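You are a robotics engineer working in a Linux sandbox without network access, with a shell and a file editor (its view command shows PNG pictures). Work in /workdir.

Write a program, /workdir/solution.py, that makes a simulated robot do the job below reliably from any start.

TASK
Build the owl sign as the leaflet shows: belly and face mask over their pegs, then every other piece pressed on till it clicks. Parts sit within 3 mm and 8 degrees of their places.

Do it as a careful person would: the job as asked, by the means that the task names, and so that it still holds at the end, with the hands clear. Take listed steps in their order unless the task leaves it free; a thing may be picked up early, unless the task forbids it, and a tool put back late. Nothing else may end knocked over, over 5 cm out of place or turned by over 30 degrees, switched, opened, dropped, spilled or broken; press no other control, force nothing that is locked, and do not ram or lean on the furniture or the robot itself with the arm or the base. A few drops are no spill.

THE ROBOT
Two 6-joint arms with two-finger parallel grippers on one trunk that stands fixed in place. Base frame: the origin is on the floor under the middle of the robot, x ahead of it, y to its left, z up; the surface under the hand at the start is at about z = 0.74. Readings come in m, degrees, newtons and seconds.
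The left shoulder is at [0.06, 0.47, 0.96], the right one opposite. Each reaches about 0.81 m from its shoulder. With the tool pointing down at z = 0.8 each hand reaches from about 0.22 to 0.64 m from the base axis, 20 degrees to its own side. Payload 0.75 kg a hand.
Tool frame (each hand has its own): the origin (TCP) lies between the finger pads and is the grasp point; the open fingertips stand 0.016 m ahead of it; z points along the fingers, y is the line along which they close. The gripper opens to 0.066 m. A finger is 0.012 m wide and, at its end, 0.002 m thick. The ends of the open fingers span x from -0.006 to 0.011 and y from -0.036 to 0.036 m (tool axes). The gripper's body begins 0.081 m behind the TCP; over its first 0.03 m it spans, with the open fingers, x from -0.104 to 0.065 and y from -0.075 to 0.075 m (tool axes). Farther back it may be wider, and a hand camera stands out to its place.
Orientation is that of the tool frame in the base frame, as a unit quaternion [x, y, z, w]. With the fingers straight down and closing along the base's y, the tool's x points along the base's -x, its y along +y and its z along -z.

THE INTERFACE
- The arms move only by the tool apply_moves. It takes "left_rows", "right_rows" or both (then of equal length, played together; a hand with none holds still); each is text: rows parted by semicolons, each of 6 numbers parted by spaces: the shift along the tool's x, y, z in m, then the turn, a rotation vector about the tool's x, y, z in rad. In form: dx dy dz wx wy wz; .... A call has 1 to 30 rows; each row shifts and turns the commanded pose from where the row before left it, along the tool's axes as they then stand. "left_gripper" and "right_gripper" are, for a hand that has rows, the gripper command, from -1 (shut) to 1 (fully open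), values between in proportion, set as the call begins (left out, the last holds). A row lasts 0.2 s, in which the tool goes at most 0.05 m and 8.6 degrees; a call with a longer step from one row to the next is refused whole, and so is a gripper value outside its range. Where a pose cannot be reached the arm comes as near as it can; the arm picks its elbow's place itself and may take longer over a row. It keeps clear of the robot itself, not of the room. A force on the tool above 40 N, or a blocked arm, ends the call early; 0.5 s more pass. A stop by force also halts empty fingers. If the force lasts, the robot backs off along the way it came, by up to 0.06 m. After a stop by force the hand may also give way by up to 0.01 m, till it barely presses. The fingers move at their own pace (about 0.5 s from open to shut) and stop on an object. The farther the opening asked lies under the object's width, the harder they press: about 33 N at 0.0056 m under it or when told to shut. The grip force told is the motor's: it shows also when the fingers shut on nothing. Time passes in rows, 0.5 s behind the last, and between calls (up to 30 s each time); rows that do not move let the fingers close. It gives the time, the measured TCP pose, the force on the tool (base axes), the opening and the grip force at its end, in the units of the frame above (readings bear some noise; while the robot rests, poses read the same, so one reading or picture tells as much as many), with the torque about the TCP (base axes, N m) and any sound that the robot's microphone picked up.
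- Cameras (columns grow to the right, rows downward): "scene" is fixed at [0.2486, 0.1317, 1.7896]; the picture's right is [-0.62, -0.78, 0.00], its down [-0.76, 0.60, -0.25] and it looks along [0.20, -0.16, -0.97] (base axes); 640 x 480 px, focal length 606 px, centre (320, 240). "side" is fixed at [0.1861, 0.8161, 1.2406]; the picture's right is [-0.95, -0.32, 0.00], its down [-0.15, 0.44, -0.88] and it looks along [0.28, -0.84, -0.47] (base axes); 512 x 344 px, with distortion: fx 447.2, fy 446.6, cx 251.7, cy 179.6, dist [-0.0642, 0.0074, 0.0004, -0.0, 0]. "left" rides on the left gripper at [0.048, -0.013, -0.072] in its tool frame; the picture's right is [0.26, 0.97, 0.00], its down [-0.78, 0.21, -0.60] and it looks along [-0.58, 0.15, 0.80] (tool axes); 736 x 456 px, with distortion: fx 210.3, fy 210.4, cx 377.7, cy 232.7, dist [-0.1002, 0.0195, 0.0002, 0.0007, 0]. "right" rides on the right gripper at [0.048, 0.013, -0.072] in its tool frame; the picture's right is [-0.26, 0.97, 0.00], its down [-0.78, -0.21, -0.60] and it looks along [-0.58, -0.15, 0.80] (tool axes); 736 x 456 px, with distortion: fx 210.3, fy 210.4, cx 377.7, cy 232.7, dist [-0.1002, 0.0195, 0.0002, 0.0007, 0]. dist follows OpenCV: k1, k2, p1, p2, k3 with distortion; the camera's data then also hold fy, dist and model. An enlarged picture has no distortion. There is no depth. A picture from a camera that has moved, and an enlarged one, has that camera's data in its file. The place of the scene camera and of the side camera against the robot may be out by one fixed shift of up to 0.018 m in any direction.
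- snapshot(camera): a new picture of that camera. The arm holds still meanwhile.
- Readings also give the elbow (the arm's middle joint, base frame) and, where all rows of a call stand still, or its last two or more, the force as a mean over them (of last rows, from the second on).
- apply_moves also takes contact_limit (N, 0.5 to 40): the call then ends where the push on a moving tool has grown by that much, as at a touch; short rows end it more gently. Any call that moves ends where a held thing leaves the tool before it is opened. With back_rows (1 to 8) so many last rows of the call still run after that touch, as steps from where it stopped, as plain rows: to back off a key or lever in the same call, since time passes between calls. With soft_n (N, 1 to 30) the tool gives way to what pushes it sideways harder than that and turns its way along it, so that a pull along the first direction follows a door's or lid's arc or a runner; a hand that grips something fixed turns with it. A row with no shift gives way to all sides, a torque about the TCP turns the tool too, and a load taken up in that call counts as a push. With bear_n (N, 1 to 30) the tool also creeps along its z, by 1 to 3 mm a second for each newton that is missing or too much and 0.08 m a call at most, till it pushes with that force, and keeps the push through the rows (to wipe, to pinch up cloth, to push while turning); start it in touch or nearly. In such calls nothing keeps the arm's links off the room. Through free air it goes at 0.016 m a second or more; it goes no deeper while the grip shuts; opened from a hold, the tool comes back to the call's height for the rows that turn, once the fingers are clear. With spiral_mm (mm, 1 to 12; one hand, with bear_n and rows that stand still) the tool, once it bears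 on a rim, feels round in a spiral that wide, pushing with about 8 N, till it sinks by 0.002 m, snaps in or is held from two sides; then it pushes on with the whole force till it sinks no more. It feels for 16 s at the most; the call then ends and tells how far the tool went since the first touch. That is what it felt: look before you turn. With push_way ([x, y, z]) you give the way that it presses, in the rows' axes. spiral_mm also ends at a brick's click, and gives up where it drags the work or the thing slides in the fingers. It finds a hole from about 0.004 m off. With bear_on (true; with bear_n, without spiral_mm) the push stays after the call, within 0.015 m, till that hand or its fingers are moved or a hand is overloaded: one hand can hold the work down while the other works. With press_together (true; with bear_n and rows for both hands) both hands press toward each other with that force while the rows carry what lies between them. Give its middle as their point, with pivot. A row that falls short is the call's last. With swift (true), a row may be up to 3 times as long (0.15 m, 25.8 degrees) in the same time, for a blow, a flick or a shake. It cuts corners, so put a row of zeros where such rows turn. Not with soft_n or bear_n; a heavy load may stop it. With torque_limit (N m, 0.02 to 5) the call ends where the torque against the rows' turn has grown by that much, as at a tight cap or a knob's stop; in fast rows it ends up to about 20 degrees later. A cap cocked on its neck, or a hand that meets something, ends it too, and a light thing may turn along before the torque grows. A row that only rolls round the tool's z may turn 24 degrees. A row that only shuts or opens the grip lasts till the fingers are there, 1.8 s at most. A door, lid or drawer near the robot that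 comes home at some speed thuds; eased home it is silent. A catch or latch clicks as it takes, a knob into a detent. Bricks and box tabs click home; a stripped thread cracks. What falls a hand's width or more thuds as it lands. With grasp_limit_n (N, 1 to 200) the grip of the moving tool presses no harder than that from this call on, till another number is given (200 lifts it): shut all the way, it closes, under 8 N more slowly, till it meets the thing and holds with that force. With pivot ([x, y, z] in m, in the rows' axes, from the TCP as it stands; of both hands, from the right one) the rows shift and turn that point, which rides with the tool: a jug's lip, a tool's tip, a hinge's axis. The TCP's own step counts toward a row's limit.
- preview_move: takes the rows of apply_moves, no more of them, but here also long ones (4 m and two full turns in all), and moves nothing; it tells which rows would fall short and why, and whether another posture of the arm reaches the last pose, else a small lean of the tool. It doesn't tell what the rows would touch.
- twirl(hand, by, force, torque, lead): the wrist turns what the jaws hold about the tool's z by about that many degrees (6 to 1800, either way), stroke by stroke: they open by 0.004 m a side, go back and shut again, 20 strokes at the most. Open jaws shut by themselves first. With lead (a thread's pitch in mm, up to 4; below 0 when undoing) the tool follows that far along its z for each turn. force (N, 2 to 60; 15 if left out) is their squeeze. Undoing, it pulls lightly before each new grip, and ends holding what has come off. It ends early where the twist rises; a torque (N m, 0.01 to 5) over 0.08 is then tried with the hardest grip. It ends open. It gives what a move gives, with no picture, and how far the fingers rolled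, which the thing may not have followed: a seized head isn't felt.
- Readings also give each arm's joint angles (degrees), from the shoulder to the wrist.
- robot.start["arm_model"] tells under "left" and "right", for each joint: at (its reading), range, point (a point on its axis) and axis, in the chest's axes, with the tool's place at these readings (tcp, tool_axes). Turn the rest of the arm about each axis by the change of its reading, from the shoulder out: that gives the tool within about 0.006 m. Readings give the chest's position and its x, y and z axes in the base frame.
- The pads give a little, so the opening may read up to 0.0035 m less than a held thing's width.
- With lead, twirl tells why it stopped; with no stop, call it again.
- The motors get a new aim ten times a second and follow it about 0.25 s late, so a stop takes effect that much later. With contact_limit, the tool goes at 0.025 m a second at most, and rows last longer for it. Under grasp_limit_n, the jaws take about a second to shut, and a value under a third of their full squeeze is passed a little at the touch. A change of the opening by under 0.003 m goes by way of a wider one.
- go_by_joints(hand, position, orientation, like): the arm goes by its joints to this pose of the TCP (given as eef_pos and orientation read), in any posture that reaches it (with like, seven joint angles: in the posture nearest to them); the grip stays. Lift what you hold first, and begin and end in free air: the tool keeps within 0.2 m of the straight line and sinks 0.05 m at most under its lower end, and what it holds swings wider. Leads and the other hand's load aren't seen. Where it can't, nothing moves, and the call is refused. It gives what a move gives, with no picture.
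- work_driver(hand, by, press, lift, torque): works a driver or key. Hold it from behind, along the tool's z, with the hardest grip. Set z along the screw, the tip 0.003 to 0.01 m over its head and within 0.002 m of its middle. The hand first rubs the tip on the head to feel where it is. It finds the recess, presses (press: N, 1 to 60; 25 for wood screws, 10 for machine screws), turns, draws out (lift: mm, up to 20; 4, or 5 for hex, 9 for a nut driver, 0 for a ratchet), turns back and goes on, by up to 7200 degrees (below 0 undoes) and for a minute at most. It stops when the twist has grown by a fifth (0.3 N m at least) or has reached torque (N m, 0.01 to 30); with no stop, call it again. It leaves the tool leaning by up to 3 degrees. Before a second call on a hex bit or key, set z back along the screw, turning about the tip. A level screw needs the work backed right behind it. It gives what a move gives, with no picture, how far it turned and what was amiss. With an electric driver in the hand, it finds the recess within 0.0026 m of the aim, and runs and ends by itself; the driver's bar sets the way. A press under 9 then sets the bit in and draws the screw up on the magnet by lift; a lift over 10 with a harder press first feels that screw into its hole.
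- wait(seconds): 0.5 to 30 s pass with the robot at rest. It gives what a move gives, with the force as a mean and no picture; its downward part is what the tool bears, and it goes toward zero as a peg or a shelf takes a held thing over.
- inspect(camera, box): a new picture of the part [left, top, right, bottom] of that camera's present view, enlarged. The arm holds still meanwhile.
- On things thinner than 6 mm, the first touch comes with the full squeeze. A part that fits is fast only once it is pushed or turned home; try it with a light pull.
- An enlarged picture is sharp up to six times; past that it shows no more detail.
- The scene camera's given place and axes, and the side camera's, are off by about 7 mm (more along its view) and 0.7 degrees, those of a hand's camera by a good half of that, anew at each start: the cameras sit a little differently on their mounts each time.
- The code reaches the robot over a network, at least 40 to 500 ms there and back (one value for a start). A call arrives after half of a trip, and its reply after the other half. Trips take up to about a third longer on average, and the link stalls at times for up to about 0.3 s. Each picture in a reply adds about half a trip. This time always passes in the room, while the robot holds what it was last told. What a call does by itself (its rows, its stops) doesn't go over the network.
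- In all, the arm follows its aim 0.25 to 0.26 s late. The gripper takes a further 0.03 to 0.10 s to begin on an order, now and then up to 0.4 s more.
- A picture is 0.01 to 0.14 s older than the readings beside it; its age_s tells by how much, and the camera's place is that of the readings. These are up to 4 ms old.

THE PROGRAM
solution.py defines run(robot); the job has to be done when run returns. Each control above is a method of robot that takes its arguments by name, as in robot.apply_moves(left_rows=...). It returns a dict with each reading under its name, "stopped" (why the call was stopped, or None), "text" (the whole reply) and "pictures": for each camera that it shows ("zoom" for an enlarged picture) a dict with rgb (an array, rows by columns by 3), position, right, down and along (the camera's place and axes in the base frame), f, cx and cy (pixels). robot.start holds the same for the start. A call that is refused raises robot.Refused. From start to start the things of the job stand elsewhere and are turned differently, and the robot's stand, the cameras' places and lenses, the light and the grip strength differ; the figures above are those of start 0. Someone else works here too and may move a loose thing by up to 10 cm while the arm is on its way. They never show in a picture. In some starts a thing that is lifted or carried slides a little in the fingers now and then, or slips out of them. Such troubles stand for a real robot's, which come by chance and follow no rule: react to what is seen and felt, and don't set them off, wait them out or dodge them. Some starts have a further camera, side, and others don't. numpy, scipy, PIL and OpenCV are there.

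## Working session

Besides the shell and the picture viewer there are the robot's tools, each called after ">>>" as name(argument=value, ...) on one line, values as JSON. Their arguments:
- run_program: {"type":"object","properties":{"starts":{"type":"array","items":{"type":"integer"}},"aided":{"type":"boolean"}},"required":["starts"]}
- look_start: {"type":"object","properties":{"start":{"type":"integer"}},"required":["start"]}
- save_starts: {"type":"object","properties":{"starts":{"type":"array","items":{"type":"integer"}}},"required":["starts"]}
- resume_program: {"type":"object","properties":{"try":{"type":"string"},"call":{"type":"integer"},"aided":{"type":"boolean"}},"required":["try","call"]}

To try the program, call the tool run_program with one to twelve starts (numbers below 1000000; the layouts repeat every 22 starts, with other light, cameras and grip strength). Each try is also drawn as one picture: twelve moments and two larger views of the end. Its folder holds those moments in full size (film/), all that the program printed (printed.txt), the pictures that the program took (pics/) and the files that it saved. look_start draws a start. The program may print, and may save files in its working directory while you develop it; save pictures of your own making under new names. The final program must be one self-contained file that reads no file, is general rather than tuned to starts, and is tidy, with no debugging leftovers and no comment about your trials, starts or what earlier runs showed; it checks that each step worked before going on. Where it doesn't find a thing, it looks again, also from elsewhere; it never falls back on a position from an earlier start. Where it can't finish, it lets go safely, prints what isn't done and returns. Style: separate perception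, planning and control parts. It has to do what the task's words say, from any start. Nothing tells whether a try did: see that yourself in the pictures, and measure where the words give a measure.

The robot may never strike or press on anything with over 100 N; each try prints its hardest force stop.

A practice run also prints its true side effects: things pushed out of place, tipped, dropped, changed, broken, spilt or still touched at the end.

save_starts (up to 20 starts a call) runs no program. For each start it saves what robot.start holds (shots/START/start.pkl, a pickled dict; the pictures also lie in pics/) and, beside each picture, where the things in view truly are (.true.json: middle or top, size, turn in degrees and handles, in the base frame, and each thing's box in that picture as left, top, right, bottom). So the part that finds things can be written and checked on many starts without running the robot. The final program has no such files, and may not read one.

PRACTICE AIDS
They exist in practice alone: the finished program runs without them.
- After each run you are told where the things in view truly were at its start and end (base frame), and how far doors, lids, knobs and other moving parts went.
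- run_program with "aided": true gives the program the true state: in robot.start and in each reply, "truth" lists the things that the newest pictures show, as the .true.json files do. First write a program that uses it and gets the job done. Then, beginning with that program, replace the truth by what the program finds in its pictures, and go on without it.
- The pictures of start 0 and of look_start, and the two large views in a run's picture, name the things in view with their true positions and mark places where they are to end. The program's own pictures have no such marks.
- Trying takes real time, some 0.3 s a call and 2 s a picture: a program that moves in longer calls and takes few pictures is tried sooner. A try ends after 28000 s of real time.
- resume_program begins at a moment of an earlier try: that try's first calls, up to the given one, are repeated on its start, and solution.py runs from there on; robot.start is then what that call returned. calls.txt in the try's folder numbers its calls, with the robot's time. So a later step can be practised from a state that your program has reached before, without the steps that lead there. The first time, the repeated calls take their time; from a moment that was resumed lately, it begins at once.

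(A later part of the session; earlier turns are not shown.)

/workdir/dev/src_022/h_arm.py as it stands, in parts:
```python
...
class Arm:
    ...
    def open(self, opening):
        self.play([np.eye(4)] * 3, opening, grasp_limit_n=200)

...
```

```bash
cd /workdir && cat src/d_search.py src/e_kinematics.py; cat dev/debug.py; cat dev/sum.sh dev/build.sh dev/ed.py dev/lib.py
```

```text
# ----------------------------------------------------------------------------
# Perception: finding things whose place is not known
# ----------------------------------------------------------------------------

WORK_LOW, WORK_HIGH = np.array([0.16, -0.58]), np.array([0.86, 0.58])

# For each colour: how to weigh the log colours, the range in which its pieces stand out, and their hues.
TINTS = {"orange": ((1, -0.8, -0.2), (0.22, 0.75), (25, 70)), "red": ((1, -1, 0), (0.25, 0.9), (-30, 28)),
         "yellow": ((0.3, 0.7, -1), (0.35, 1.1), (68, 105)), "green": ((-0.7, 1, -0.3), (0.08, 0.4), (100, 170)),
         "white": ((0, 0.2, 0.8), (4.5, 5.58), None)}


class Plan:
    """A view redrawn as from straight above, true for things at height z."""

    def __init__(self, view, z, cell, low=WORK_LOW, high=WORK_HIGH):
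        self.low, self.z, self.cell = np.asarray(low), z, cell
        columns, rows = np.ceil((high - self.low) / cell).astype(int)
        pixels = view.project(self.points(np.stack(np.meshgrid(np.arange(columns), np.arange(rows)), -1)))
        self.seen = view.shows(pixels, view.cover())
        self.logs = log_colour(view.colours(pixels))

    def points(self, cells):
        return with_z(self.low + np.asarray(cells) * self.cell, self.z)

    def cells(self, points):
        return (points[..., :2] - self.low) / self.cell

    def channel(self, weights):
        return self.logs @ np.array(weights, np.float32)

    def match(self, values, pattern, extent, yaws):
        """The flat pose at which a pattern of weights agrees best with the values."""
        axis = np.arange(-int(extent / self.cell), int(extent / self.cell) + 1) * self.cell / MM
        kernel = pattern(np.stack(np.meshgrid(axis, axis), -1)).astype(np.float32)
        values = np.where(self.seen, values, 0).astype(np.float32)

        def best_at(yaw):
            warp = cv2.getRotationMatrix2D((len(axis) // 2,) * 2, -np.degrees(yaw), 1)
            agreement = cv2.filter2D(values, -1, cv2.warpAffine(kernel, warp, kernel.shape),
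                                     borderType=cv2.BORDER_CONSTANT)
            _, score, _, cell = cv2.minMaxLoc(agreement)
            return score, cell, yaw
        yaw = max(map(best_at, yaws))[2]
        _, cell, yaw = max(map(best_at, yaw + np.linspace(-0.6, 0.6, 9) * (yaws[1] - yaws[0])))
        return flat_pose(*self.points(cell), yaw)

    def blobs(self, tint, smallest, largest, allowed):
        """The borders, in cells, of patches of this colour with an area in the range, in square millimetres."""
        weights, span, _ = TINTS[tint]
        values = cv2.GaussianBlur(self.channel(weights), (0, 0), 0.6)
        for level in np.linspace(*span, 24 if tint == "white" else 12):
            patches = ((values > level) & self.seen).astype(np.uint8)
            patches = cv2.morphologyEx(patches, cv2.MORPH_OPEN, np.ones((2, 2), np.uint8))
            borders, family = cv2.findContours(patches, cv2.RETR_CCOMP, cv2.CHAIN_APPROX_NONE)
            for border, links in zip(borders, family[0] if borders else ()):
                if links[3] < 0 and smallest < cv2.contourArea(border) * (self.cell / MM) ** 2 < largest:
                    if allowed(self.points(border[:, 0].mean(0))):
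                        yield border[:, 0] - 0.5


def rim(shape, width):
    """Weights of 1 just inside a shape and -1 just outside."""
    return lambda p: -np.sign(shape(p)) * (np.abs(shape(p)) < width)


def plaque_models(done):
    return [PLAQUE] + [kind.model.top_at(place) for kind, place in done if kind.clicks]


def find_plaque(view, z, done):
    plan = Plan(view, z, 3 * MM)
    blueness = np.clip((plan.channel((-1, 0, 1)) - 0.1) / 0.15, -1, 1)
    guess = plan.match(blueness, lambda p: -np.sign(SKY(p)) * (BASE(p) < 12), 0.165, np.radians(np.arange(0, 360, 6)))
    return fit_edges(plaque_models(done), view, guess, 6 * MM, [0.02, 0.02, 0.03, 0.03, 0.03, 0.1], mounted(guess, done))


def find_board(view, z):
    plan = Plan(view, z, 2.5 * MM)
    greyness = plan.channel((-1, 0, 1))
    greyness = np.clip(greyness - cv2.blur(np.minimum(greyness, -0.1), (25, 25)), -0.06, 0.06)
    return plan.match(greyness, rim(BOARD, 12), 0.38, np.radians(np.arange(-90, 90, 3)))


def find_leaflet(view, z):
    """The pose of the middle of the leaflet's front edge, with x toward its back."""
    plan = Plan(view, z, 3 * MM)
    whiteness = plan.channel((-1, 0, 2))
    whiteness = np.clip(whiteness - np.median(whiteness[plan.seen]), -0.1, 0.7)
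    return plan.match(whiteness, lambda p: rim(LEAFLET, 12)(p) * (p[..., 0] < 30), 0.23,
                      np.radians(np.arange(-60, 60, 3)))


TRIAL_TILTS = np.array([(0.0, 0.0, 0.0)] + [(tilt * np.cos(way), tilt * np.sin(way), 0) for tilt in (0.25, 0.5, 0.72)
                                            for way in np.arange(8) * np.pi / 4])
TRIAL_AXES = np.array([[turn(tilt) @ turn(yaw * UP) for yaw in np.arange(48) * np.pi / 24] for tilt in TRIAL_TILTS])


def guess_poses(kind, plan, border, eye):
    """Poses that would show the piece with this border, the likeliest first, and how many mm each is off."""
    centre = centroid(border)[0]
    reach = int(1.3 * kind.radius / plan.cell) + 4
    away = np.ones((2 * reach + 1,) * 2, np.uint8)
    local = np.clip(np.rint(border - centre).astype(int) + reach, 0, 2 * reach)
    away[local[:, 1], local[:, 0]] = 0
    gaps = cv2.distanceTransform(away, cv2.DIST_L2, 3) * plan.cell / MM
    middle = plan.points(centre)
    sight = (middle - eye) / (middle - eye)[2]
    rings = (kind.ring[::1 + len(kind.ring) // 60] - kind.middle) @ np.swapaxes(TRIAL_AXES, -1, -2)
    cells = np.clip(np.rint((rings - rings[..., 2:] * sight)[..., :2] / plan.cell).astype(int) + reach, 0, 2 * reach)
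    misses = np.sqrt(np.mean(gaps[cells[..., 1], cells[..., 0]] ** 2, -1))
    misses += 0.35 * norm(TRIAL_TILTS)[:, None]
    guesses = []
    for _ in range(4):
        tilt, yaw = np.unravel_index(np.argmin(misses), misses.shape)
        axes = TRIAL_AXES[tilt, yaw]
        guesses.append((misses[tilt, yaw], make_pose(middle - axes @ kind.middle, axes)))
        apart = np.abs(wrapped((np.arange(48) - yaw) * np.pi / 24)) * (kind is not EYE)
        misses[(norm(TRIAL_TILTS - TRIAL_TILTS[tilt]) < 0.45)[:, None] & (apart < 0.8)] = np.inf
    return guesses


def has_tint(kind, colour):
    red, green = -np.diff(colour)
    hues = TINTS[kind.tint][2]
    if hues is None:
        return np.hypot(red, green) < 0.42 and colour.mean() > 4.2
    return np.hypot(red, green) > 0.25 and hues[0] < np.degrees(np.arctan2(green, red)) < hues[1]


def merit(kind, view, fit, blocked):
    """How well a fit explains the picture, about 1 at best: edges, colour, dark walls and engraving count."""
    model, pose = kind.model, fit.pose
    top = seen_logs(view, apply(pose, model.inner_points[0]), blocked)
    if len(top) < 5 or not has_tint(kind, np.median(top, 0)):
        return 0.0
    score = fit.support - 0.3 * min(fit.error, 1)
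    lines = seen_logs(view, apply(pose, kind.engraving), blocked)
    if len(lines) > 10:
        score += np.clip(top.mean() - lines.mean(), -0.1, 0.3)
    points, normals = apply(pose, model.points[model.is_foot]), model.normals[model.is_foot] @ pose[:3, :3].T
    facing = np.sum(normals * unit(view.eye - points), 1)
    for chosen, offset, dark in ((facing > 0.25, 0.0, True), (facing < -0.05, 1.3 * MM, False)):
        down = 0.6 if dark else 0.0
        beside = seen_logs(view, (points + (1 - down) * THICKNESS * pose[:3, 2] + offset * normals)[chosen], blocked)
        wrong = (beside[:, 1] < min(np.median(top[:, 1]) - 0.2, 4.35)) != dark
        score -= 0.3 * wrong.sum() / len(points)
    return score


def right_way_up(kind, view, pose, blocked):
    """The belly's outline is the same both ways round; its scallops tell which way it lies."""
    if kind is not BELLY:
        return pose
    ways = [pose, pose @ flat_pose(0, 0, 0, np.pi)]
    pixels = view.project(np.array([apply(way, kind.engraving) for way in ways]))
    return ways[np.argmin(np.sum(log_colour(view.colours(pixels)).mean(-1) * view.shows(pixels, blocked).all(0), 1))]


def find_pieces(kinds, view, z, allowed):
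    """One piece for each of these kinds, as far as the view shows them, as (merit, kind, pose), the surest first."""
    plan, blocked = Plan(view, z, MM), view.cover()
    found = []
    for kind in set(kinds):
        spots = [guess_poses(kind, plan, border, view.eye)
                 for border in plan.blobs(kind.tint, 0.4 * kind.area, 1.3 * kind.area, allowed)]
        tried = []
        for guesses in sorted(spots, key=lambda guesses: guesses[0][0]):
            place = apply(guesses[0][1], kind.middle)
            if guesses[0][0] > 3 or len(tried) == 4 or any(norm(place - other) < 0.012 for other in tried):
                continue
            tried.append(place)
            fits = [fit_edges([kind.model], view, pose, 3 * MM, [0.01, 0.01, 0.005, 0.15, 0.15, 0.3])
                    for miss, pose in guesses if miss < guesses[0][0] + 1.2]
            for fit in fits:
                fit.pose = right_way_up(kind, view, fit.pose, blocked)
            best = max(fits, key=lambda fit: merit(kind, view, fit, blocked) - 0.1 * tilt_of(fit.pose))
            found.append((merit(kind, view, best, blocked), kind, best.pose))
    pieces, wanted = [], list(kinds)
    for score, kind, pose in sorted(found, key=lambda piece: -piece[0]):
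        if score > 0.4 and kind in wanted and all(norm(pose[:2, 3] - other[:2, 3]) > 0.015 for _, _, other in pieces):
            wanted.remove(kind)
            pieces.append((score, kind, pose))
    return pieces


def fit_piece(kind, view, pose, reach, leeway, solids=(), axes=np.eye(3)):
    """Fit a piece; if part of its outline is left unexplained, go on from there with a longer reach."""
    fit = fit_edges([kind.model], view, pose, reach, leeway, solids, axes)
    if 0.4 < fit.support < 0.93:
        again = fit_edges([kind.model], view, fit.pose, 9 * MM, leeway, solids, axes)
        return max(fit, again, key=lambda one: one.support)
    return fit


def refine_piece(kind, view, guess, solids, reach):
    """The merit and pose of the best fit near a guess whose tilt may be wrong."""
    middle = apply(guess, kind.middle)
    level = shifted(levelled(guess), middle - apply(levelled(guess), kind.middle))
    starts = [level, guess, level] + [turned_about(level, tilt, middle) for tilt in TRIAL_TILTS[9:17]]
    blocked = view.cover(solids, guess)
    best, pose = -np.inf, guess
    for rank, start in enumerate(starts):
        if rank < 2 or best < 0.85:
            tilt = 0.2 if rank else 0.01
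            fit = fit_piece(kind, view, start, reach, [0.01, 0.01, 0.006, tilt, tilt, 0.3], solids)
            fit.pose = right_way_up(kind, view, fit.pose, blocked)
            score = merit(kind, view, fit, blocked) - 0.08 * tilt_of(fit.pose)
            if score > best:
                best, pose = score, fit.pose
    return best, pose


def between_fingers(kind, pose, tool):
    """The piece's pose shifted along the line of closing till it lies midway between the fingertips."""
    ring = apply(inverse(tool) @ pose, kind.felt_ring - 0.6 * THICKNESS * UP) - TIP
    span = ring[np.abs(ring[:, 0]) <= max(TIP_HALF_WIDTH, np.abs(ring[:, 0]).min()), 1]
    return shifted(pose, -(span.max() + span.min()) / 2 * tool[:3, 1])


def refine_load(kind, view, guess, tool):
    """The best fit of a held piece, which may have turned, sagged or slid between the fingers."""
    best, tip = Fit(guess), apply(tool, TIP)
    way = np.cross(tool[:3, 1], guess[:3, 2])
    for spin, sag, slide in sorted(itertools.product(range(-4, 5), (0, -1.2, 1.2), (0, -1.1, 1.1)), key=norm):
        if best.support < (0.93 if norm([spin, sag, slide]) < 1.8 else 0.75) and (abs(spin) < 2 or not sag * slide):
            start = turned_about(guess, 0.17 * spin * guess[:3, 2] + 0.2 * sag * tool[:3, 1], tip)
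            start = between_fingers(kind, shifted(start, 5 * MM * slide * way), tool)
            fit = fit_piece(kind, view, start, 3.5 * MM, [2.5 * MM, 1.5 * MM, 2 * MM, 0.06, 0.1, 0.1], (), tool[:3, :3])
            if fit.support > best.support + 0.06 * (best.support > 0):
                best = fit
    return best


def refine_plaque(view, guess, done, doubt):
    """The best fit of the plaque and the pieces on it, near a guess that may be off by as much as doubt."""
    models, best = plaque_models(done), Fit(guess)
    for x, y in sorted(itertools.product((0, -1, 1), repeat=2), key=norm):
        if best.support < 0.75:
            fit = Fit(shifted(guess, (doubt * x, doubt * y, 0)))
            for reach, leeway in ((max(0.7 * doubt, 3 * MM), (2 * doubt, 8 * doubt)), (2 * MM, (0.01, 0.05))):
                fit = fit_edges(models, view, fit.pose, reach, np.repeat(leeway, 3), mounted(fit.pose, done))
            best = max(best, fit, key=lambda one: one.support)
    return best


# ----------------------------------------------------------------------------
# Planning: the arms' kinematics
# ----------------------------------------------------------------------------

WRIST_TO_TOOL = np.array([[0.0, 0, 1], [0, 1, 0], [-1, 0, 0]])
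ELBOW_OFFSET = np.arctan2(0.06, 0.3)
PLATFORM_FRONT, PLATFORM_TOP = 0.2, 0.82


def about(axis, angles):
    """Turns about the x, y or z axis, one for each angle."""
    angles = np.asarray(angles, float)
    i, j = (axis + 1) % 3, (axis + 2) % 3
    matrices = np.zeros(angles.shape + (3, 3))
    matrices[..., axis, axis] = 1
    matrices[..., i, i] = matrices[..., j, j] = np.cos(angles)
    matrices[..., j, i], matrices[..., i, j] = np.sin(angles), -np.sin(angles)
    return matrices


def tool_axes(heading, lean):
    """Fingers down, leaning toward the heading; with a lean above 0 the camera is on the low side."""
    return about(2, heading) @ about(1, -np.asarray(lean)) @ np.diag([-1.0, 1, -1])


class Chain:
    """Waist, shoulder, elbow, forearm roll, wrist pitch and wrist roll of one arm."""

    def __init__(self, model, chest):
        points = np.array(model["point"]) + chest
        self.shoulder = points[1]
        self.upper, self.fore = norm(points[3] - points[1]), norm(points[5] - points[3])
        self.hand = norm(np.array(model["tcp"]) + chest - points[5])
        self.limits = np.radians(np.delete(model["range"], 2, 0))

    def forward(self, joints):
        waist, shoulder, elbow, roll, pitch, twist = np.moveaxis(joints, -1, 0)
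        upper = about(2, waist) @ about(1, shoulder + ELBOW_OFFSET - np.pi / 2)
        fore = about(2, waist) @ about(1, shoulder + elbow - np.pi / 2)
        axes = fore @ about(0, roll) @ about(1, pitch) @ about(0, twist) @ WRIST_TO_TOOL
        position = self.shoulder + self.upper * upper[..., 0] + self.fore * fore[..., 0] + self.hand * axes[..., 2]
        return make_pose(position, axes)

    def joints(self, poses):
        wrist = poses[..., :3, 3] - self.hand * poses[..., :3, 2] - self.shoulder
        waist = np.arctan2(wrist[..., 1], wrist[..., 0])
        bend = np.arccos(np.clip((norm(wrist) ** 2 - self.upper ** 2 - self.fore ** 2)
                                 / (2 * self.upper * self.fore), -1, 1))
        rise = (np.arctan2(wrist[..., 2], norm(wrist[..., :2]))
                + np.arctan2(self.fore * np.sin(bend), self.upper + self.fore * np.cos(bend)))
        fore = about(2, waist) @ about(1, bend - rise)
        m = np.swapaxes(fore, -1, -2) @ poses[..., :3, :3] @ WRIST_TO_TOOL.T
        return np.stack([waist, np.pi / 2 - rise - ELBOW_OFFSET, bend + ELBOW_OFFSET,
                         np.arctan2(m[..., 1, 0], -m[..., 2, 0]), np.arccos(np.clip(m[..., 0, 0], -1, 1)),
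                         np.arctan2(m[..., 0, 1], m[..., 0, 2])], -1)

    def strain(self, joints):
        """A cost that grows as postures near the arm's bounds; it is infinite for those beyond."""
        hand = apply_each(self.forward(joints), HAND_POINTS)
        gap = np.maximum(hand[..., 0] - PLATFORM_FRONT, hand[..., 2] - PLATFORM_TOP).min(-1)
        joints = np.degrees(joints)
        bend, roll, pitch = joints[..., 2] - np.degrees(ELBOW_OFFSET), np.abs(joints[..., 3]), joints[..., 4]
        margin = np.minimum(joints - np.degrees(self.limits[:, 0]), np.degrees(self.limits[:, 1]) - joints).min(-1)
        cost = (np.maximum(50 - bend, 0) / 22) ** 2 + (np.maximum(32 - pitch, 0) / 11) ** 2 + (roll / 70) ** 2
        cost += (np.maximum(14 - margin, 0) / 6) ** 2 + (np.maximum(0.03 - gap, 0) / 0.012) ** 2
        return np.where((bend > 16) & (pitch > 11) & (roll < 105) & (margin > 3) & (gap > 0.012), cost, np.inf)


class Calibration:
    """The errors of an arm's joint readings, base and camera mount, learnt from views of the plaque."""

    SPREAD = np.r_[np.radians([1.5, 0.7, 0.7, 4, 4, 4]), [20 * MM] * 3, [4 * MM] * 3, np.radians([0.4] * 3)]
    NOISE = np.r_[[0.4 * MM] * 3, np.radians([0.12] * 3)]

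    def __init__(self, chain, given_mount):
        self.chain, self.given_mount = chain, given_mount
        self.forget()

    def forget(self):
        self.errors, self.sightings = np.zeros(15), []

    @property
    def mount(self):
        return nudged(self.given_mount, self.errors[9:])

    def tool(self, joints):
        """Where the tool is at these joint readings."""
        return shifted(self.chain.forward(joints + self.errors[:6]), self.errors[6:9])

    def joints(self, poses):
        """What the joints read when the tool is at these poses."""
        return self.chain.joints(shifted(poses, -self.errors[6:9])) - self.errors[:6]

    def learn(self, joints, seen, plaque):
        """Add a sighting of the plaque in the camera's frame. Returns the worst misfit, in units of the noise."""
        self.sightings.append((joints, seen, plaque))

        def misfits(scaled):
            self.errors = scaled * self.SPREAD
            gaps = [difference(self.tool(q) @ self.mount @ local, known) for q, local, known in self.sightings]
            return np.r_[np.ravel(gaps / self.NOISE), scaled]
        return np.abs(misfits(least_squares(misfits, self.errors / self.SPREAD).x)).max()


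# ---- dev hooks -------------------------------------------------------------
import pickle, sys, time, os
np.set_printoptions(precision=1, suppress=True, linewidth=200)
LOGF = open('out.txt', 'w'); DUMP = []; NOW = {'t': 0, 'n': 0, 'truth': None}
def L(*a): LOGF.write(f"{NOW['n']:4d} {NOW['t']:6.1f} " + ' '.join(str(x) for x in a) + '\n'); LOGF.flush()
def dd(a, b):
    d = difference(a, b); return np.r_[d[:3] * 1e3, np.degrees(d[3:])]
def callers(skip=2, n=3):
    f = sys._getframe(skip); names = []
    while f and len(names) < n:
        if not f.f_code.co_name.startswith(('<', 'w_')): names.append(f.f_code.co_name)
        f = f.f_back
    return '<'.join(names)
class Spy:
    def __init__(s, robot): s.__dict__['r'] = robot
    def __getattr__(s, name):
        f = getattr(s.r, name)
        if not callable(f) or name == 'Refused': return f
        def w_call(**k):
            r = f(**k); NOW['n'] += 1; NOW['t'] = r.get('time', NOW['t']); NOW['truth'] = r.get('truth', NOW['truth'])
            extra = [l for l in r['text'].split('\n') if not l.startswith(('left_', 'right_', 'time', 'chest')) and 'joints allow' not in l]
            extra = extra if name == 'apply_moves' else [l for l in extra if l.startswith('heard')]
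            if extra: L('  TEXT', extra, r['stopped'])
            return r
        return w_call
def wrap(owner, name):
    def deco(g):
        old = getattr(owner, name) if owner else globals()[name]
        def w_new(*a, **k): return g(old, *a, **k)
        if owner: setattr(owner, name, w_new)
        else: globals()[name] = w_new
    return deco
@wrap(Arm, 'follow')
def w_follow(old, arm, poses, *a, **k):
    try: return old(arm, poses, *a, **k)
    finally: L(' mv', arm.side[0], callers(), 'p', arm.pose[:3, 3] * 1e3, 'err', dd(arm.pose, poses[-1]), 'F', arm.force, f'w {arm.opening*1e3:.1f}')
@wrap(Arm, 'creep')
def w_creep(old, arm, pose, *a, **k):
    try: return old(arm, pose, *a, **k)
    finally: L(' cr', arm.side[0], callers(n=2), 'err', dd(arm.pose, pose) if 'press' not in callers() else arm.pose[:3, 3] * 1e3, 'F', arm.force, f'w {arm.opening*1e3:.1f}')
@wrap(Arm, 'close')
def w_close(old, arm):
    p = arm.pose
    try: return old(arm)
    finally: L(' close', arm.side[0], 'moved', dd(arm.pose, p), 'F', arm.force, f'w {arm.opening*1e3:.1f}')
@wrap(Arm, 'open')
def w_open(old, arm, *a):
    p = arm.pose
    try: return old(arm, *a)
    finally: L(' open', arm.side[0], 'moved', dd(arm.pose, p), 'F', arm.force, f'w {arm.opening*1e3:.1f}')
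@wrap(Arm, 'relax')
def w_relax(old, arm):
    p = arm.pose
    try: return old(arm)
    finally: L(' relax', arm.side[0], 'moved', dd(arm.pose, p), 'F', arm.force)
@wrap(Arm, 'lower')
def w_lower(old, arm, *a):
    r = old(arm, *a); L('lower', callers(n=1), f'left {r*1e3:.1f}'); return r
@wrap(World, 'offset')
def w_offset(old, w, piece, place):
    r = old(w, piece, place)
    if r[0] < .02: L('offset', piece.kind.name, np.array(r) * 1e3, dd(inverse(w.plaque) @ piece.pose, place))
    return r
@wrap(Builder, 'mount')
def w_mount(old, b, kind, place):
    L('=== STEP', kind.name)
    try: old(b, kind, place); L('=== DONE', kind.name)
    except Setback as e: L('=== SETBACK', kind.name, e); raise
def overlay(tag, view, models, pose, solids=(), guess=None, **more):
    im = view.rgb.astype(np.uint8)[:, :, ::-1].copy(); blocked = view.cover(solids, pose)
    cv2.drawContours(im, cv2.findContours(blocked, cv2.RETR_LIST, cv2.CHAIN_APPROX_NONE)[0], -1, (255, 255, 0), 1)
    for model in models:
        e = Edges(view, [view.cover(solids, pose @ flat_pose(0, 0, model.floor)), view.cover(solids)], model, pose, .001)
        if len(e.points):
            px = view.project(apply(pose, e.points))
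            for p, a, b, s in zip(px, np.sum((px - e.pixels) * e.across, -1), e.strength, e.scale):
                cv2.circle(im, tuple(np.rint(p * 16).astype(int).tolist()), 20, (0, 255, 0) if abs(a) < max(1, .00025 * s) and b > .3 else (0, 0, 255), -1, cv2.LINE_AA, 4)
    cv2.putText(im, f"{NOW['n']} {tag}", (4, 18), 0, .6, (255, 0, 255), 2)
    cv2.imwrite(f"o{NOW['n']:04d}_{tag.split()[0]}.jpg", im, [cv2.IMWRITE_JPEG_QUALITY, 75])
    d = dict(view.__dict__); d['rgb'] = cv2.imencode('.jpg', view.rgb.astype(np.uint8), [cv2.IMWRITE_JPEG_QUALITY, 95, cv2.IMWRITE_JPEG_SAMPLING_FACTOR, cv2.IMWRITE_JPEG_SAMPLING_FACTOR_444])[1]; d['blocked'] = cv2.imencode('.png', view.blocked)[1]
    d['foreground'] = [np.float32(s) for s in view.foreground]
    DUMP.append(dict(n=NOW['n'], tag=tag, view=d, pose=pose, guess=guess, solids=[np.float32(s) for s in solids], truth=NOW['truth'], **more))
@wrap(None, 'refine_plaque')
def w_rp(old, view, guess, done, doubt):
    t = time.process_time(); f = old(view, guess, done, doubt)
    L('plaque', callers(), f'sup {f.support:.2f} n {f.count} e {f.error:.2f}', 'moved', dd(f.pose, guess), f'{time.process_time()-t:.1f}s')
    overlay('scene' if 'overview' in callers() else 'plaque', view, plaque_models(done), f.pose, mounted(f.pose, done), guess, done=len(done)); return f
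@wrap(None, 'refine_piece')
def w_rq(old, kind, view, guess, solids, reach):
    t = time.process_time(); m, p = old(kind, view, guess, solids, reach)
    L('piece', kind.name, callers(), f'merit {m:.2f}', 'moved', dd(p, guess), 'at', p[:3, 3] * 1e3, f'tilt {np.degrees(tilt_of(p)):.1f} {time.process_time()-t:.1f}s')
    overlay('piece ' + kind.name, view, [kind.model], p, solids, guess); return m, p
@wrap(Calibration, 'learn')
def w_learn(old, c, *a):
    r = old(c, *a); L('learn', f'{r:.1f}', np.degrees(c.errors[:6]), c.errors[6:12] * 1e3, np.degrees(c.errors[12:])); return r
@wrap(Planner, 'pick')
def w_pick(old, p, *a):
    t = time.process_time(); b = old(p, *a)
    L('pick', p.kind.name, f'cost {b.cost:.1f}', *((b.arm.side, 'q', np.degrees(b.arm.calibration.joints(b.pose)).round(), 'tip', apply(inverse(p.piece.pose) @ b.pose, TIP) * 1e3, f'lean {np.degrees(np.arcsin(-b.pose[2,0])):.0f} w {b.width*1e3:.1f}') if b.arm else ()), f'{time.process_time()-t:.1f}s'); return b
@wrap(None, 'refine_load')
def w_load(old, kind, view, guess, tool):
    t = time.process_time(); f = old(kind, view, guess, tool)
    L('load', kind.name, f'sup {f.support:.2f} n {f.count} e {f.error:.2f}', 'moved', dd(f.pose, guess), f'tilt {np.degrees(tilt_of(f.pose)):.1f}', 'tip', apply(inverse(f.pose) @ tool, TIP) * 1e3, f'{time.process_time()-t:.1f}s')
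    overlay('load ' + kind.name, view, [kind.model], f.pose, guess=guess, tool=tool); return f
@wrap(Scout, 'survey')
def w_survey(old, b, *a, **k):
    r = old(b, *a, **k); w = b.world
    L('survey', 'plaque', w.plaque[:3, 3] * 1e3, f'{np.degrees(yaw_of(w.plaque)):.1f}', *[f'{p.kind.name} {p.middle*1e3} t{np.degrees(tilt_of(p.pose)):.0f};' for p in w.loose]); return r
_run = run
def run(robot):
    try: _run(Spy(robot))
    except BaseException:
        import traceback; L(traceback.format_exc()); print('CRASH', traceback.format_exc()[-200:])
    finally:
        L('TRUTH', *[f"{t['name']} {np.array(t['centre'])*1e3} y{t['yaw']} t{t['tilt']};" for t in NOW['truth'] or []])
        pickle.dump(DUMP, open('dump.pkl', 'wb'))
#!/bin/bash
# sum.sh RUN : steps, setbacks, sounds
for d in runs/$1_start*; do echo "## $d"; grep -E "SETBACK|TEXT|DONE|Traceback|Error" $d/out.txt | sed -E "s/ +/ /g; s/TEXT \['heard: ([a-z ,]*)'\] None/<\1>/; s/=== //; s/DONE //; s/SETBACK/!!/; s/TEXT .*the held thing left.*/SLIP/" | awk '{ $2=""; printf "%s; ", $0}' | sed -E 's/ +/ /g' | cut -c1-${2:-1500}; echo; done
#!/bin/bash
# build.sh [extra files...] : solution.py = src + extras
cd /workdir; cat src/*.py "$@" > solution.py; python3 -c "import ast;ast.parse(open('solution.py').read())" && wc -l solution.py
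def sub(path, old, new, count=1):
    s=open(path).read()
    assert old in s, (path, old[:70])
    open(path,'w').write(s.replace(old,new,count))
def between(path, a, b, new):
    s=open(path).read(); i=s.index(a); j=s.index(b,i) if b else len(s)
    open(path,'w').write(s[:i]+new+s[j:])
import sys,glob,pickle,time,json
for f in sorted(glob.glob('/workdir/src/*.py')): exec(compile(open(f).read(),f,'exec'))
np.set_printoptions(precision=2,suppress=True,linewidth=200)
sys.path.insert(0,'/workdir/dev')
from mont import mont
def draw(view,m,pose,solids=(),reach=.001,im=None):
    if im is None: im=view.rgb.astype(np.uint8)[:,:,::-1].copy()
    e=Edges(view,[view.cover(solids,pose@flat_pose(0,0,m.floor)),view.cover(solids)],m,pose,reach)
    if not len(e.points): return im
    px=view.project(apply(pose,e.points))
    for p,a,b,s in zip(px,np.sum((px-e.pixels)*e.across,-1),e.strength,e.scale):
        cv2.circle(im,tuple(np.rint(p*16).astype(int).tolist()),20,(0,255,0) if abs(a)<max(1,.00025*s) and b>.3 else (0,0,255),-1,cv2.LINE_AA,4)
    return im
def rpose(r,h): return make_pose(r[h+'_eef_pos'],Rotation.from_quat(r[h+'_orientation']).as_matrix())
def dd(a,b):
    d=difference(a,b); return np.r_[d[:3]*1e3,np.degrees(d[3:])]
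def to_view(d):
    v=View.__new__(View); v.foreground=[]; v.__dict__.update(d); v.rgb=v.rgb.astype(np.float32); return v
def load_mosaic(f):
    d,t=pickle.load(open(f,'rb')); return to_view(d),t
def load_dump(d):
    D=pickle.load(open(f'/workdir/runs/{d}/dump.pkl','rb'))
    for e in D:
        v=dict(e['view']); v['rgb']=cv2.imdecode(v['rgb'],1); v['blocked']=cv2.imdecode(v['blocked'],0); e['view']=to_view(v); e['run']=d
        e['kind']=next((k for k in KINDS if e['tag'].endswith(k.name)),None)
    return D
```

```bash
cd /workdir && cat dev/t13.py; cat dev/lay.py; cat dev/mont.py; ls shots shots/5 shots/5/pics; python3 dev/t13.py 2>&1 | tail -30
```

```text
exec(open('/workdir/dev/lib.py').read())
class FakeArm:
    def __init__(s,S,h):
        s.side=h; s.chain=Chain(S['arm_model'][h],S['chest position']); s.mount=inverse(rpose(S,h))@View(S['pictures'][h]).given_pose; s.strain=lambda P:s.chain.strain(s.chain.joints(P))
def truth_world(n):
    T={}
    for cam in ('scene','side','left','right'):
        for t in json.load(open(f'/workdir/shots/{n}/pics/000_{cam}.true.json'))['things']: T[(t['name'],tuple(t['centre']))]=t
    T=list(T.values()); g=lambda s:[t for t in T if s in t['name']]
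    p,b=g('plaque')[0],g('board')[0]; lf=g('leaflet')
    W=World(flat_pose(*p['centre'][:2],.759,np.radians(p['yaw'])),flat_pose(*b['centre'][:2],.749,np.radians(b['yaw']+90)),flat_pose(lf[0]['centre'][0]-.085,lf[0]['centre'][1],.74,0) if lf else flat_pose(b['centre'][0]+.23,0,.74))
    for k in KINDS:
        for t in g(k.name):
            c=np.array(t['centre']); loc=apply(inverse(W.board),c); out=np.array([np.sign(loc[0]),0,0]) if abs(loc[0])-.135>abs(loc[1])-.34 else np.array([0,np.sign(loc[1]),0])
            R=turn(np.cross(UP,W.board[:3,:3]@out)*np.radians(t['tilt'] if t['tilt']<80 else 0))@turn(UP*np.radians(t['yaw']))
            W.loose.append(Piece(k,make_pose(c-R@np.r_[(k.ring.min(0)+k.ring.max(0))[:2]/2,-.005],R)))
    return W
if __name__=='__main__':
  for n in (map(int,sys.argv[1:]) if len(sys.argv)>1 else range(22)):
    S=pickle.load(open(f'shots/{n}/start.pkl','rb')); arms=[FakeArm(S,h) for h in('left','right')]; W=truth_world(n); s=''; t0=time.time()
    for k,place in STEPS:
        c=[p for p in W.loose if p.kind is k]
        if not c: continue
        P=Planner(W,arms,c[0],place); b=P.pick()
        if b.arm is None: s+=f"**{k.name[:6]} NONE pick{min(P.picking(a)[1].min() for a in arms):.0f} place{min(v.min() for v in P.onward_costs.values()):.0f}** "
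        else:
            G=inverse(c[0].pose)@b.pose; direct=P.placing_cost(b.arm,G[None],np.array([b.width])).min()
            s+=f"{k.name[:3]}:{b.arm.side[0]}{b.cost:.0f}{'' if direct<b.cost else 'R'}({np.degrees(np.arcsin(-G[2,0])):.0f}{',%.0f'%np.degrees(np.arctan2(G[1,1],G[0,1])%np.pi) if b.cost>9 else ''}) "
        W.loose.remove(c[0]); W.done.append((k,place))
    print(n,s,f'{time.time()-t0:.1f}s')
import json,numpy as np
PL={'belly':(0,-36),'face mask':(0,46),'left wing':(-36,-27),'right wing':(36,-27),'beak':(0,22),'eye':(0,46),'moon':(84,78),'branch':(0,-89)}
SH=np.array([[.06,.47],[.06,-.47]])
for n in range(22):
    T={}
    for cam in ('scene','side','left','right'):
        try: d=json.load(open(f'/workdir/shots/{n}/pics/000_{cam}.true.json'))
        except: continue
        for t in d['things']: T[(t['name'],tuple(t['centre']))]=t
    T=list(T.values()); p=[t for t in T if 'plaque' in t['name']][0]; a=np.radians(p['yaw']); R=np.array([[np.cos(a),-np.sin(a)],[np.sin(a),np.cos(a)]])
    s=f"{n:2d} P({p['centre'][0]:.2f},{p['centre'][1]:.2f},{p['yaw']:4.0f}) "
    for t in sorted(T,key=lambda t:t['name']):
        k=t['name'][4:]
        if k in PL:
            g=np.array(p['centre'][:2])+R@np.array(PL[k])/1e3
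            d0=np.linalg.norm(SH-t['centre'][:2],axis=1); d1=np.linalg.norm(SH-g,axis=1); h=np.argmin(np.maximum(d0,d1))
            s+=f"{k[:2]+k[-1]}:{'LR'[h]}{d0[h]*100:.0f}/{d1[h]*100:.0f}{'t%d'%t['tilt'] if t['tilt']>3 else ''} "
    print(s)
import cv2,sys,numpy as np
def mont(files,out,cols=3,size=None):
    ims=[cv2.imread(f) if isinstance(f,str) else f for f in files]
    if size is None: size=(max(i.shape[1] for i in ims),max(i.shape[0] for i in ims))
    res=[]
    for i in ims:
        s=min(size[0]/i.shape[1],size[1]/i.shape[0])
        if s!=1: i=cv2.resize(i,None,fx=s,fy=s,interpolation=cv2.INTER_AREA if s<1 else cv2.INTER_CUBIC)
        c=np.zeros((size[1],size[0],3),np.uint8); c[:i.shape[0],:i.shape[1]]=i[:size[1],:size[0]]; res.append(c)
    while len(res)%cols: res.append(np.zeros_like(res[0]))
    cv2.imwrite(out,np.vstack([np.hstack(res[k:k+cols]) for k in range(0,len(res),cols)]))
if __name__=='__main__':
    a=sys.argv
    size=None
    if 'x' in a[3] and a[3].replace('x','').isdigit(): size=tuple(map(int,a.pop(3).split('x')))
    mont(a[3:],a[1],int(a[2]),size)
shots:
0
1
10
11
12
13
14
15
16
17
18
19
2
20
21
3
4
5
6
7
8
9

shots/5:
pics
start.pkl

shots/5/pics:
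000_left.json
000_left.png
000_left.true.json
000_right.json
000_right.png
000_right.true.json
000_scene.json
000_scene.png
000_scene.true.json
000_side.json
000_side.png
000_side.true.json
0 bel:l3(-5) fac:l0(-5) lef:l4(-5) rig:r0(-10) bea:r0(-10) eye:r0(-20) eye:r0(-10) moo:l4(-25) bra:r0(5)  2.9s
1 bel:l14R(45,16) fac:l4R(-0) lef:l3(-30) rig:r1(-5) bea:r4R(-25) eye:r0(-20) eye:r0(-10) moo:r2(-30) bra:r0(-5)  3.7s
2 bel:l1(-15) fac:l5R(5) lef:l0(-10) rig:r4R(10) bea:r1(-30) eye:r3(-40) eye:r1(-35) moo:l6R(5) bra:r4R(-20)  3.1s
3 bel:l5(-25) fac:l8R(-0) lef:l1(-30) rig:r0(-20) bea:r5R(-10) eye:r2(-40) eye:r1(-30) moo:l11R(-35,71) bra:r4R(-25)  3.2s
4 bel:l6(-40) fac:l0(-15) lef:l4R(-10) rig:r1(-35) bea:l1(-25) eye:r1(-20) eye:r1(-30) moo:l6R(-15) bra:r2(-10)  2.8s
5 bel:l7(5) fac:l5R(-25) lef:l0R(-0) rig:r4R(-5) bea:l4R(-10) eye:r4R(-15) eye:r2(-40) moo:l4(-30) bra:r1(-20)  3.6s
6 bel:l6R(10) fac:l7R(-0) lef:r6R(-30) rig:r0R(-0) bea:r0(-15) eye:r0(-20) eye:r2(-40) moo:l13R(40,87) bra:r3(-5)  3.5s
7 bel:l6R(10) fac:l0(-15) lef:l2(-30) rig:r7(-30) bea:r2(-30) eye:r2(-35) eye:r4(-40) moo:l3(-35) bra:r0(-10)  3.0s
8 bel:l1R(-15) fac:l6R(-25) lef:l0(-10) rig:r3(-15) bea:l8R(40) eye:r3(-40) eye:r1(-35) moo:l6R(-5) bra:r1(-5)  3.0s
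9 bel:l5R(-0) fac:l1(-25) lef:l15R(50,0) rig:r0(-0) bea:r0(-15) eye:r0R(-0) eye:r8R(50) moo:l0(10) bra:r0(10)  2.6s
10 bel:l3(15) fac:l0(-0) lef:l6R(-35) rig:r12(-30,156) bea:r1(-30) eye:r1(-30) eye:r1(-35) moo:l7(-35) bra:r0(5)  2.6s
11 bel:l3(-25) fac:l5R(-15) lef:l1(-25) rig:r1(-25) bea:r2(-35) eye:r5R(-0) eye:r1(-35) moo:l6R(-5) bra:r1(-10)  2.2s
12 bel:l3(-25) **face m NONE pickinf place0** lef:l1(-20) rig:r2(-0) bea:r1(-20) eye:r8(40) eye:r1(-20) moo:l5R(-5) bra:r1(-0)  2.3s
13 bel:l2(-25) fac:l2(-30) lef:l2(-35) rig:r3(-30) bea:r5(-30) eye:r1(-30) eye:r0(-20) moo:l4(-30) bra:r5R(10)  2.6s
14 bel:l1(-15) fac:l2(-25) lef:l0(-10) rig:r1(-15) bea:r5(-35) eye:r8(-35) eye:r1(-35) moo:l12R(45,173) bra:r2(-5)  2.7s
15 bel:l6R(10) fac:l16R(45,115) lef:l3(-35) rig:r0R(-0) bea:r5R(35) eye:r2(-30) eye:r0(-5) moo:l5R(10) bra:r0R(-0)  3.3s
16 bel:l1(-15) fac:l1(-30) lef:l0(-10) rig:r4R(10) bea:r5R(-15) eye:l1(-25) eye:r1(-35) moo:l10R(35,63) bra:r0(-10)  2.7s
17 bel:l14R(45,8) fac:l5(-30) lef:l1(-20) rig:r2(-0) bea:r5R(-40) eye:r0(5) eye:r0(-15) moo:l1(-15) bra:r6R(-0)  3.7s
18 bel:l2(-25) fac:l5(-30) lef:r4R(-0) rig:r5R(-0) bea:r5R(-10) eye:r5R(-0) eye:r3(-40) moo:l8R(10) **branch NONE pickinf place0**  5.1s
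19 bel:l4(-35) **face m NONE pickinf place1** lef:l2(-35) rig:r2(-30) bea:r1(-35) eye:r6(-35) eye:r1(-35) moo:l6R(10) bra:r0(-10)  3.0s
20 bel:l6(-0) fac:l4(-25) lef:l0(5) rig:r1(-20) bea:r2(20) eye:r1(-35) eye:r1(-30) moo:l0(-10) bra:r0R(-0)  3.0s
21 bel:l1(-10) fac:l1(-25) lef:l0(-10) rig:r2(-20) bea:r5R(-20) eye:r3(-40) eye:r1(-35) moo:l5R(5) bra:r6R(-5)  3.1s
```

View /workdir/start0/pics/000_scene.png

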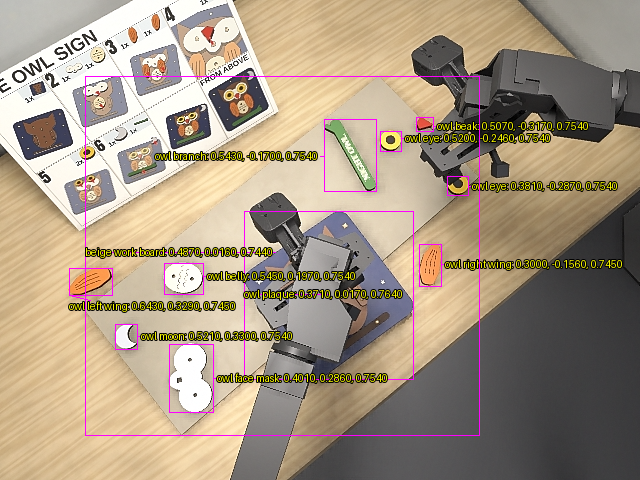

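```bash
cd /workdir && awk '/=== STEP branch/{f=1} f' runs/022_start440/out.txt | cut -c1-210 | sed -E 's/ +/ /g' | sed -n 1,110p
```

```text
 374 659.6 === STEP branch
 376 672.3 mv l park<overview<survey p [ 249.8 530.9 1018.4] err [-0.2 0.9 -1.6 -1.5 -1.5 -0.4] F [1.6 1.5 0.8] w 65.9
 382 672.3 plaque overview<survey<locate sup 0.92 n 1061 e 0.23 moved [ 0.1 -0.6 -1.5 -0.1 0.4 -0.2] 0.4s
 382 672.3 survey plaque [403.4 10.2 759. ] -92.1 branch [ 576.5 -184.1 759.8] t2;
 382 672.3 pick branch cost 0.0 right q [ 31. 55. 58. 2. 65. -142.] tip [-0. 0. -8.] lean -0 w 20.0 0.5s
 384 687.4 mv r travel<size_up<fetch p [ 566.6 -186.3 801.1] err [ -4.2 -2.3 -11.6 -0.6 1.3 0.2] F [-3.7 -2.7 0.9] w 65.5
 385 687.4 piece branch see_piece<size_up<fetch merit 0.85 moved [-0.1 -0.1 -1. -4.1 1.2 -0.2] at [ 573.7 -184.3 758.7] tilt 1.9 0.2s
 385 687.4 pick branch cost 0.2 right q [ 33. 55. 58. -1. 69. -138.] tip [-15. -0. -7.6] lean -0 w 20.0 0.4s
 386 689.9 mv r approach<take<fetch p [ 556.8 -178.5 787.1] err [ 0.7 1.9 3. 0.5 -0.2 -0.1] F [ 0. -0.2 2.5] w 29.7
 387 691.5 cr r approach<take err [-1.4 -0.9 0.6 0.1 0. 0. ] F [-2.9 -0.9 0.3] w 29.7
 388 692.5 cr r approach<take err [-0.3 -1. -1.2 -0.1 0. 0.1] F [-4.5 -2.2 0.4] w 29.7
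 389 693.7 cr r lower<take err [ 0.4 -0.3 0.7 -0.3 0. 0.1] F [-2.4 -1.1 0.2] w 29.7
 389 693.7 lower take left 0.7
 390 695.0 cr r lower<take err [ 0.3 -0.1 2. -0.2 0.2 0. ] F [-1.2 -1.4 1.3] w 29.7
 391 696.0 cr r lower<take err [-0. -0.1 -1.4 -0.2 0.3 -0.1] F [-4. -3.2 0.3] w 29.7
 391 696.0 lower take left -1.4
 393 699.6 close r moved [ 0.7 0.8 -0.2 0.2 -0.1 0. ] F [-0.3 -0.2 2.6] w 18.6
 394 701.9 mv r rise<take<fetch p [ 556.4 -180.5 790.9] err [-0.3 -0.5 -4.6 -0.4 0.6 -0. ] F [ 0.4 0.5 -1.8] w 18.6
 395 701.9 load branch sup 0.87 n 168 e 0.15 moved [ 0.6 0.4 0.2 -0.8 0.3 0.4] tilt 3.2 tip [-15. 0.6 -9.5] 0.1s
 396 708.7 mv r travel<hover<put_on p [317.2 31.8 817.2] err [ 1.7 0.3 5.7 0.5 -1.2 -0.1] F [-0.6 1. -0.2] w 18.6
 397 708.7 load branch sup 0.88 n 169 e 0.13 moved [-0. 0. -0. 0. 0. -0.] tilt 1.2 tip [-14.9 0.6 -9.4] 0.1s
 398 708.7 plaque see_plaque<hover<put_on sup 0.89 n 475 e 0.33 moved [-0.2 0.1 1.1 0.2 0.5 0. ] 0.3s
 399 711.3 mv r approach<hover<put_on p [316.6 28.2 792.6] err [ 1.1 -3.3 -3.8 -0.6 0.2 0.1] F [-0.2 -1. 0.2] w 18.6
 400 712.3 cr r approach<hover err [ 1.5 -0.5 0.6 -0.1 0.2 0.1] F [0. 1.4 0.2] w 18.6
 401 713.3 cr r approach<hover err [ 0.4 -0.3 -0.6 -0.1 0.2 0.1] F [1.1 0.7 0. ] w 18.6
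 402 714.3 cr r lower<put_on err [0.1 0.2 6. 0.1 0.1 0.1] F [0.7 0.8 0.2] w 18.6
 403 715.3 cr r lower<put_on err [-0.9 -0.6 2.3 -0.5 0.2 -0.5] F [-2.1 -5.2 1.3] w 18.6
 404 716.4 cr r lower<put_on err [-0.8 -0.3 1.3 -0.5 0.2 -0.1] F [-0.6 -1.8 1.2] w 18.6
 405 717.4 cr r lower<put_on err [-0.4 -0.1 -0. -0.3 0.2 0.5] F [-0.9 -1.8 2.4] w 18.6
 405 717.4 lower put_on left -0.0
 406 718.6 cr r press<put_on err [315. 31.4 780.5] F [-2.1 -2.6 1.7] w 18.6
 407 719.8 cr r press<put_on err [314.7 31.8 778.1] F [-0.9 -4.5 1.9] w 18.6
 408 721.0 cr r press<put_on err [314.7 32.2 776.2] F [-1.5 -4.1 5.3] w 18.6
 409 722.2 cr r press<put_on err [314.7 32.5 773.5] F [-2.5 -4.5 5.4] w 18.6
 410 723.4 cr r press<put_on err [314.8 32.8 773. ] F [-3. -5.3 10.6] w 18.6
 411 724.6 cr r press<put_on err [314.6 33.1 772.9] F [-3.4 -5.7 13.3] w 18.6
 412 725.9 cr r press<put_on err [314.7 33.4 772.8] F [ -4.8 -12. 17.6] w 18.5
 413 726.9 relax r moved [ 0.3 0. 1. -0.2 -0.1 -0. ] F [-1.2 -1.4 0.9]
 414 728.9 TEXT ['heard: snap'] None
 414 728.9 mv r rise<put_on<mount p [313.6 30.4 788.8] err [-1.5 -3. -9.9 -0.9 0.6 -0. ] F [ 2.4 4. -5.9] w 18.8
 415 731.0 mv r travel<hover<put_on p [314.3 33.9 821.5] err [-1.1 2.4 8.1 0.8 -0.3 -0.2] F [ 0.9 1.1 -3.2] w 18.8
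 416 731.0 load branch sup 0.87 n 172 e 0.08 moved [ 0.4 -0.1 -0.9 1.6 1.8 0.5] tilt 3.4 tip [-14.8 0.7 -8.9] 0.1s
 417 731.0 plaque see_plaque<hover<put_on sup 0.19 n 101 e 0.39 moved [-3. 0.3 1.8 0.7 -0.5 0.9] 2.2s
 418 731.0 plaque see_plaque<hover<put_on sup 0.19 n 99 e 0.37 moved [-1.1 2.5 -3. -1.8 -1.1 -2.8] 2.2s
 418 731.0 === SETBACK branch the plaque is not where it was
 419 737.9 relax r moved [-1.1 -1.7 -1.4 -0.4 0.2 -0. ] F [-0.9 -3. -4. ]
 420 739.8 mv r rise<recover<persist p [313.1 30.3 829.8] err [-0.8 -1.9 -9.6 -0.7 0.3 -0. ] F [ 0.7 1.7 -7.9] w 18.8
 421 746.1 mv r travel<lay_down<recover p [ 558.7 -177.4 792. ] err [ 1.9 2.6 6.6 1. 0. -0.1] F [-1. -0.4 -2.6] w 18.8
 422 747.9 mv r lay_down<recover<persist p [ 558.7 -177.2 778.4] err [ 1.9 2.8 5.9 0.8 -0.5 -0. ] F [-4.8 -3.1 4.6] w 18.8
 423 749.1 cr r lower<lay_down err [ 2. 2.9 12.8 0.6 -0.6 0.1] F [-2.5 -2.8 9.6] w 18.8
 424 750.3 cr r lower<lay_down err [ 2. 2.9 12.8 0.6 -0.6 0.1] F [-2.7 -3.3 10.3] w 18.8
 425 751.5 cr r lower<lay_down err [ 2.1 2.9 12.7 0.5 -0.6 0.1] F [-0.4 0.6 13.9] w 18.8
 425 751.5 lower lay_down left 12.7
 426 753.8 open r moved [-0. 0.1 -0.3 -0. -0.1 0. ] F [3.2 2.4 1.8] w 29.0
 427 754.8 relax r moved [-0.9 1.1 0.6 -0.1 0. 0.2] F [-1.7 -0.1 0.6]
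 428 757.4 mv r rise<let_go<lay_down p [ 557. -174.8 817. ] err [-1. 1. -6.4 -0.3 0.6 0.1] F [ 0.5 0. -1.1] w 29.0
 429 758.8 open r moved [ 0.4 0.3 1.5 0.1 -0. -0. ] F [ 2.8 2.1 -1.3] w 33.9
 430 761.0 mv r rise<recover<persist p [ 557.1 -174.9 848.8] err [-0.2 -0.4 0.3 0.1 -0.2 -0.1] F [ 0.3 1.5 -2. ] w 33.9
 430 761.0 === STEP branch
 432 773.3 mv r park<overview<survey p [ 248.8 -529.5 1022.2] err [-1.2 0.5 2.2 0.6 -1.8 -0.3] F [ 1.7 -0.3 0.9] w 65.9
 438 773.3 plaque overview<survey<locate sup 0.01 n 15 e 0.38 moved [ 1.7 -0.1 -0.8 -1.1 1.4 -0.5] 3.5s
 438 773.3 survey plaque [592.3 -91.8 759. ] -10.0 branch [ 579.4 -179.5 772.5] t3;
 438 773.3 offset branch [0.5 1.7] [-0. -0.2 0.4 2.7 -0.3 0.2]
 440 788.9 mv r travel<seat<mount p [ 569.5 -181.2 821.9] err [ -7.8 2.1 -11.3 -0.2 1.7 0.3] F [-4.1 -2.4 1.2] w 65.9
 440 788.9 === DONE branch
 442 798.0 mv r park<persist<run p [ 251.3 -531.2 1019.1] err [ 1.3 -1.2 -0.9 0.4 -1.6 -0. ] F [ 1.2 0.3 -0.6] w 65.9
 442 798.0 TRUTH owl plaque [560. -83. 764.] y-10.0 t0; owl belly [ 554. -118. 767.] y-10.0 t0; owl face mask [567. -44. 767.] y-10.0 t0; owl branch [ 546. -165. 767.] y-10.0 t0; owl right wing [ 591. -116. 
```

```bash
cd /workdir && mkdir -p view && python3 dev/mont.py view/m.png 2 shots/12/pics/000_scene.png shots/19/pics/000_scene.png shots/18/pics/000_scene.png shots/5/pics/000_scene.png && python3 - <<'E'
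import json
for n in (12,19,18,5):
    print(n,[(t['name'][4:],t['centre'],t['yaw'],t['tilt']) for t in json.load(open(f'shots/{n}/pics/000_scene.true.json'))['things']])
E
```

```text
12 [('plaque', [0.488, -0.025, 0.764], -90.0, 0), ('belly', [0.514, 0.331, 0.751], 166.0, 11), ('face mask', [0.649, 0.181, 0.751], -111.0, 8), ('branch', [0.281, -0.148, 0.745], -82.0, 0), ('right wing', [0.607, -0.268, 0.754], 94.0, 0), ('left wing', [0.531, 0.197, 0.754], -105.0, 0), ('beak', [0.538, -0.237, 0.754], 28.0, 0), ('eye', [0.672, -0.12, 0.745], 97.0, 0), ('eye', [0.589, -0.352, 0.754], 52.0, 0), ('moon', [0.402, 0.172, 0.754], -13.0, 0), ('e work board', [0.493, -0.025, 0.744], -90.0, 0)]
19 [('plaque', [0.538, -0.025, 0.764], -90.0, 0), ('belly', [0.348, 0.171, 0.745], 0.0, 0), ('face mask', [0.682, 0.205, 0.753], -130.0, 10), ('branch', [0.612, -0.353, 0.754], -93.0, 0), ('right wing', [0.274, -0.146, 0.745], 159.0, 0), ('left wing', [0.507, 0.289, 0.754], 142.0, 0), ('beak', [0.464, -0.369, 0.752], 113.0, 40), ('eye', [0.722, -0.29, 0.745], -135.0, 0), ('eye', [0.373, -0.169, 0.745], 69.0, 0), ('moon', [0.595, 0.311, 0.754], -91.0, 0), ('e work board', [0.543, -0.025, 0.744], -90.0, 0)]
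18 [('plaque', [0.538, 0.025, 0.764], -90.0, 0), ('belly', [0.429, 0.341, 0.754], 111.0, 0), ('face mask', [0.598, 0.192, 0.754], 1.0, 0), ('branch', [0.725, -0.206, 0.745], -82.0, 0), ('right wing', [0.296, -0.182, 0.745], -95.0, 0), ('left wing', [0.351, -0.027, 0.745], -26.0, 0), ('beak', [0.585, -0.196, 0.754], 0.0, 0), ('eye', [0.527, -0.207, 0.754], -148.0, 0), ('eye', [0.366, -0.337, 0.745], 158.0, 0), ('moon', [0.622, 0.346, 0.754], 99.0, 0), ('e work board', [0.543, 0.025, 0.744], -90.0, 0)]
5 [('plaque', [0.476, 0.079, 0.764], -89.0, 0), ('belly', [0.312, 0.336, 0.745], -31.0, 0), ('face mask', [0.695, 0.338, 0.745], 110.0, 0), ('branch', [0.517, -0.144, 0.754], -177.0, 0), ('right wing', [0.327, -0.179, 0.751], -109.0, 9), ('left wing', [0.552, 0.264, 0.754], 13.0, 0), ('beak', [0.335, -0.061, 0.753], 84.0, 90), ('eye', [0.523, -0.073, 0.754], 105.0, 0), ('eye', [0.522, -0.25, 0.754], -19.0, 0), ('moon', [0.419, 0.24, 0.754], 180.0, 0), ('e work board', [0.481, 0.079, 0.744], -89.0, 0)]
```

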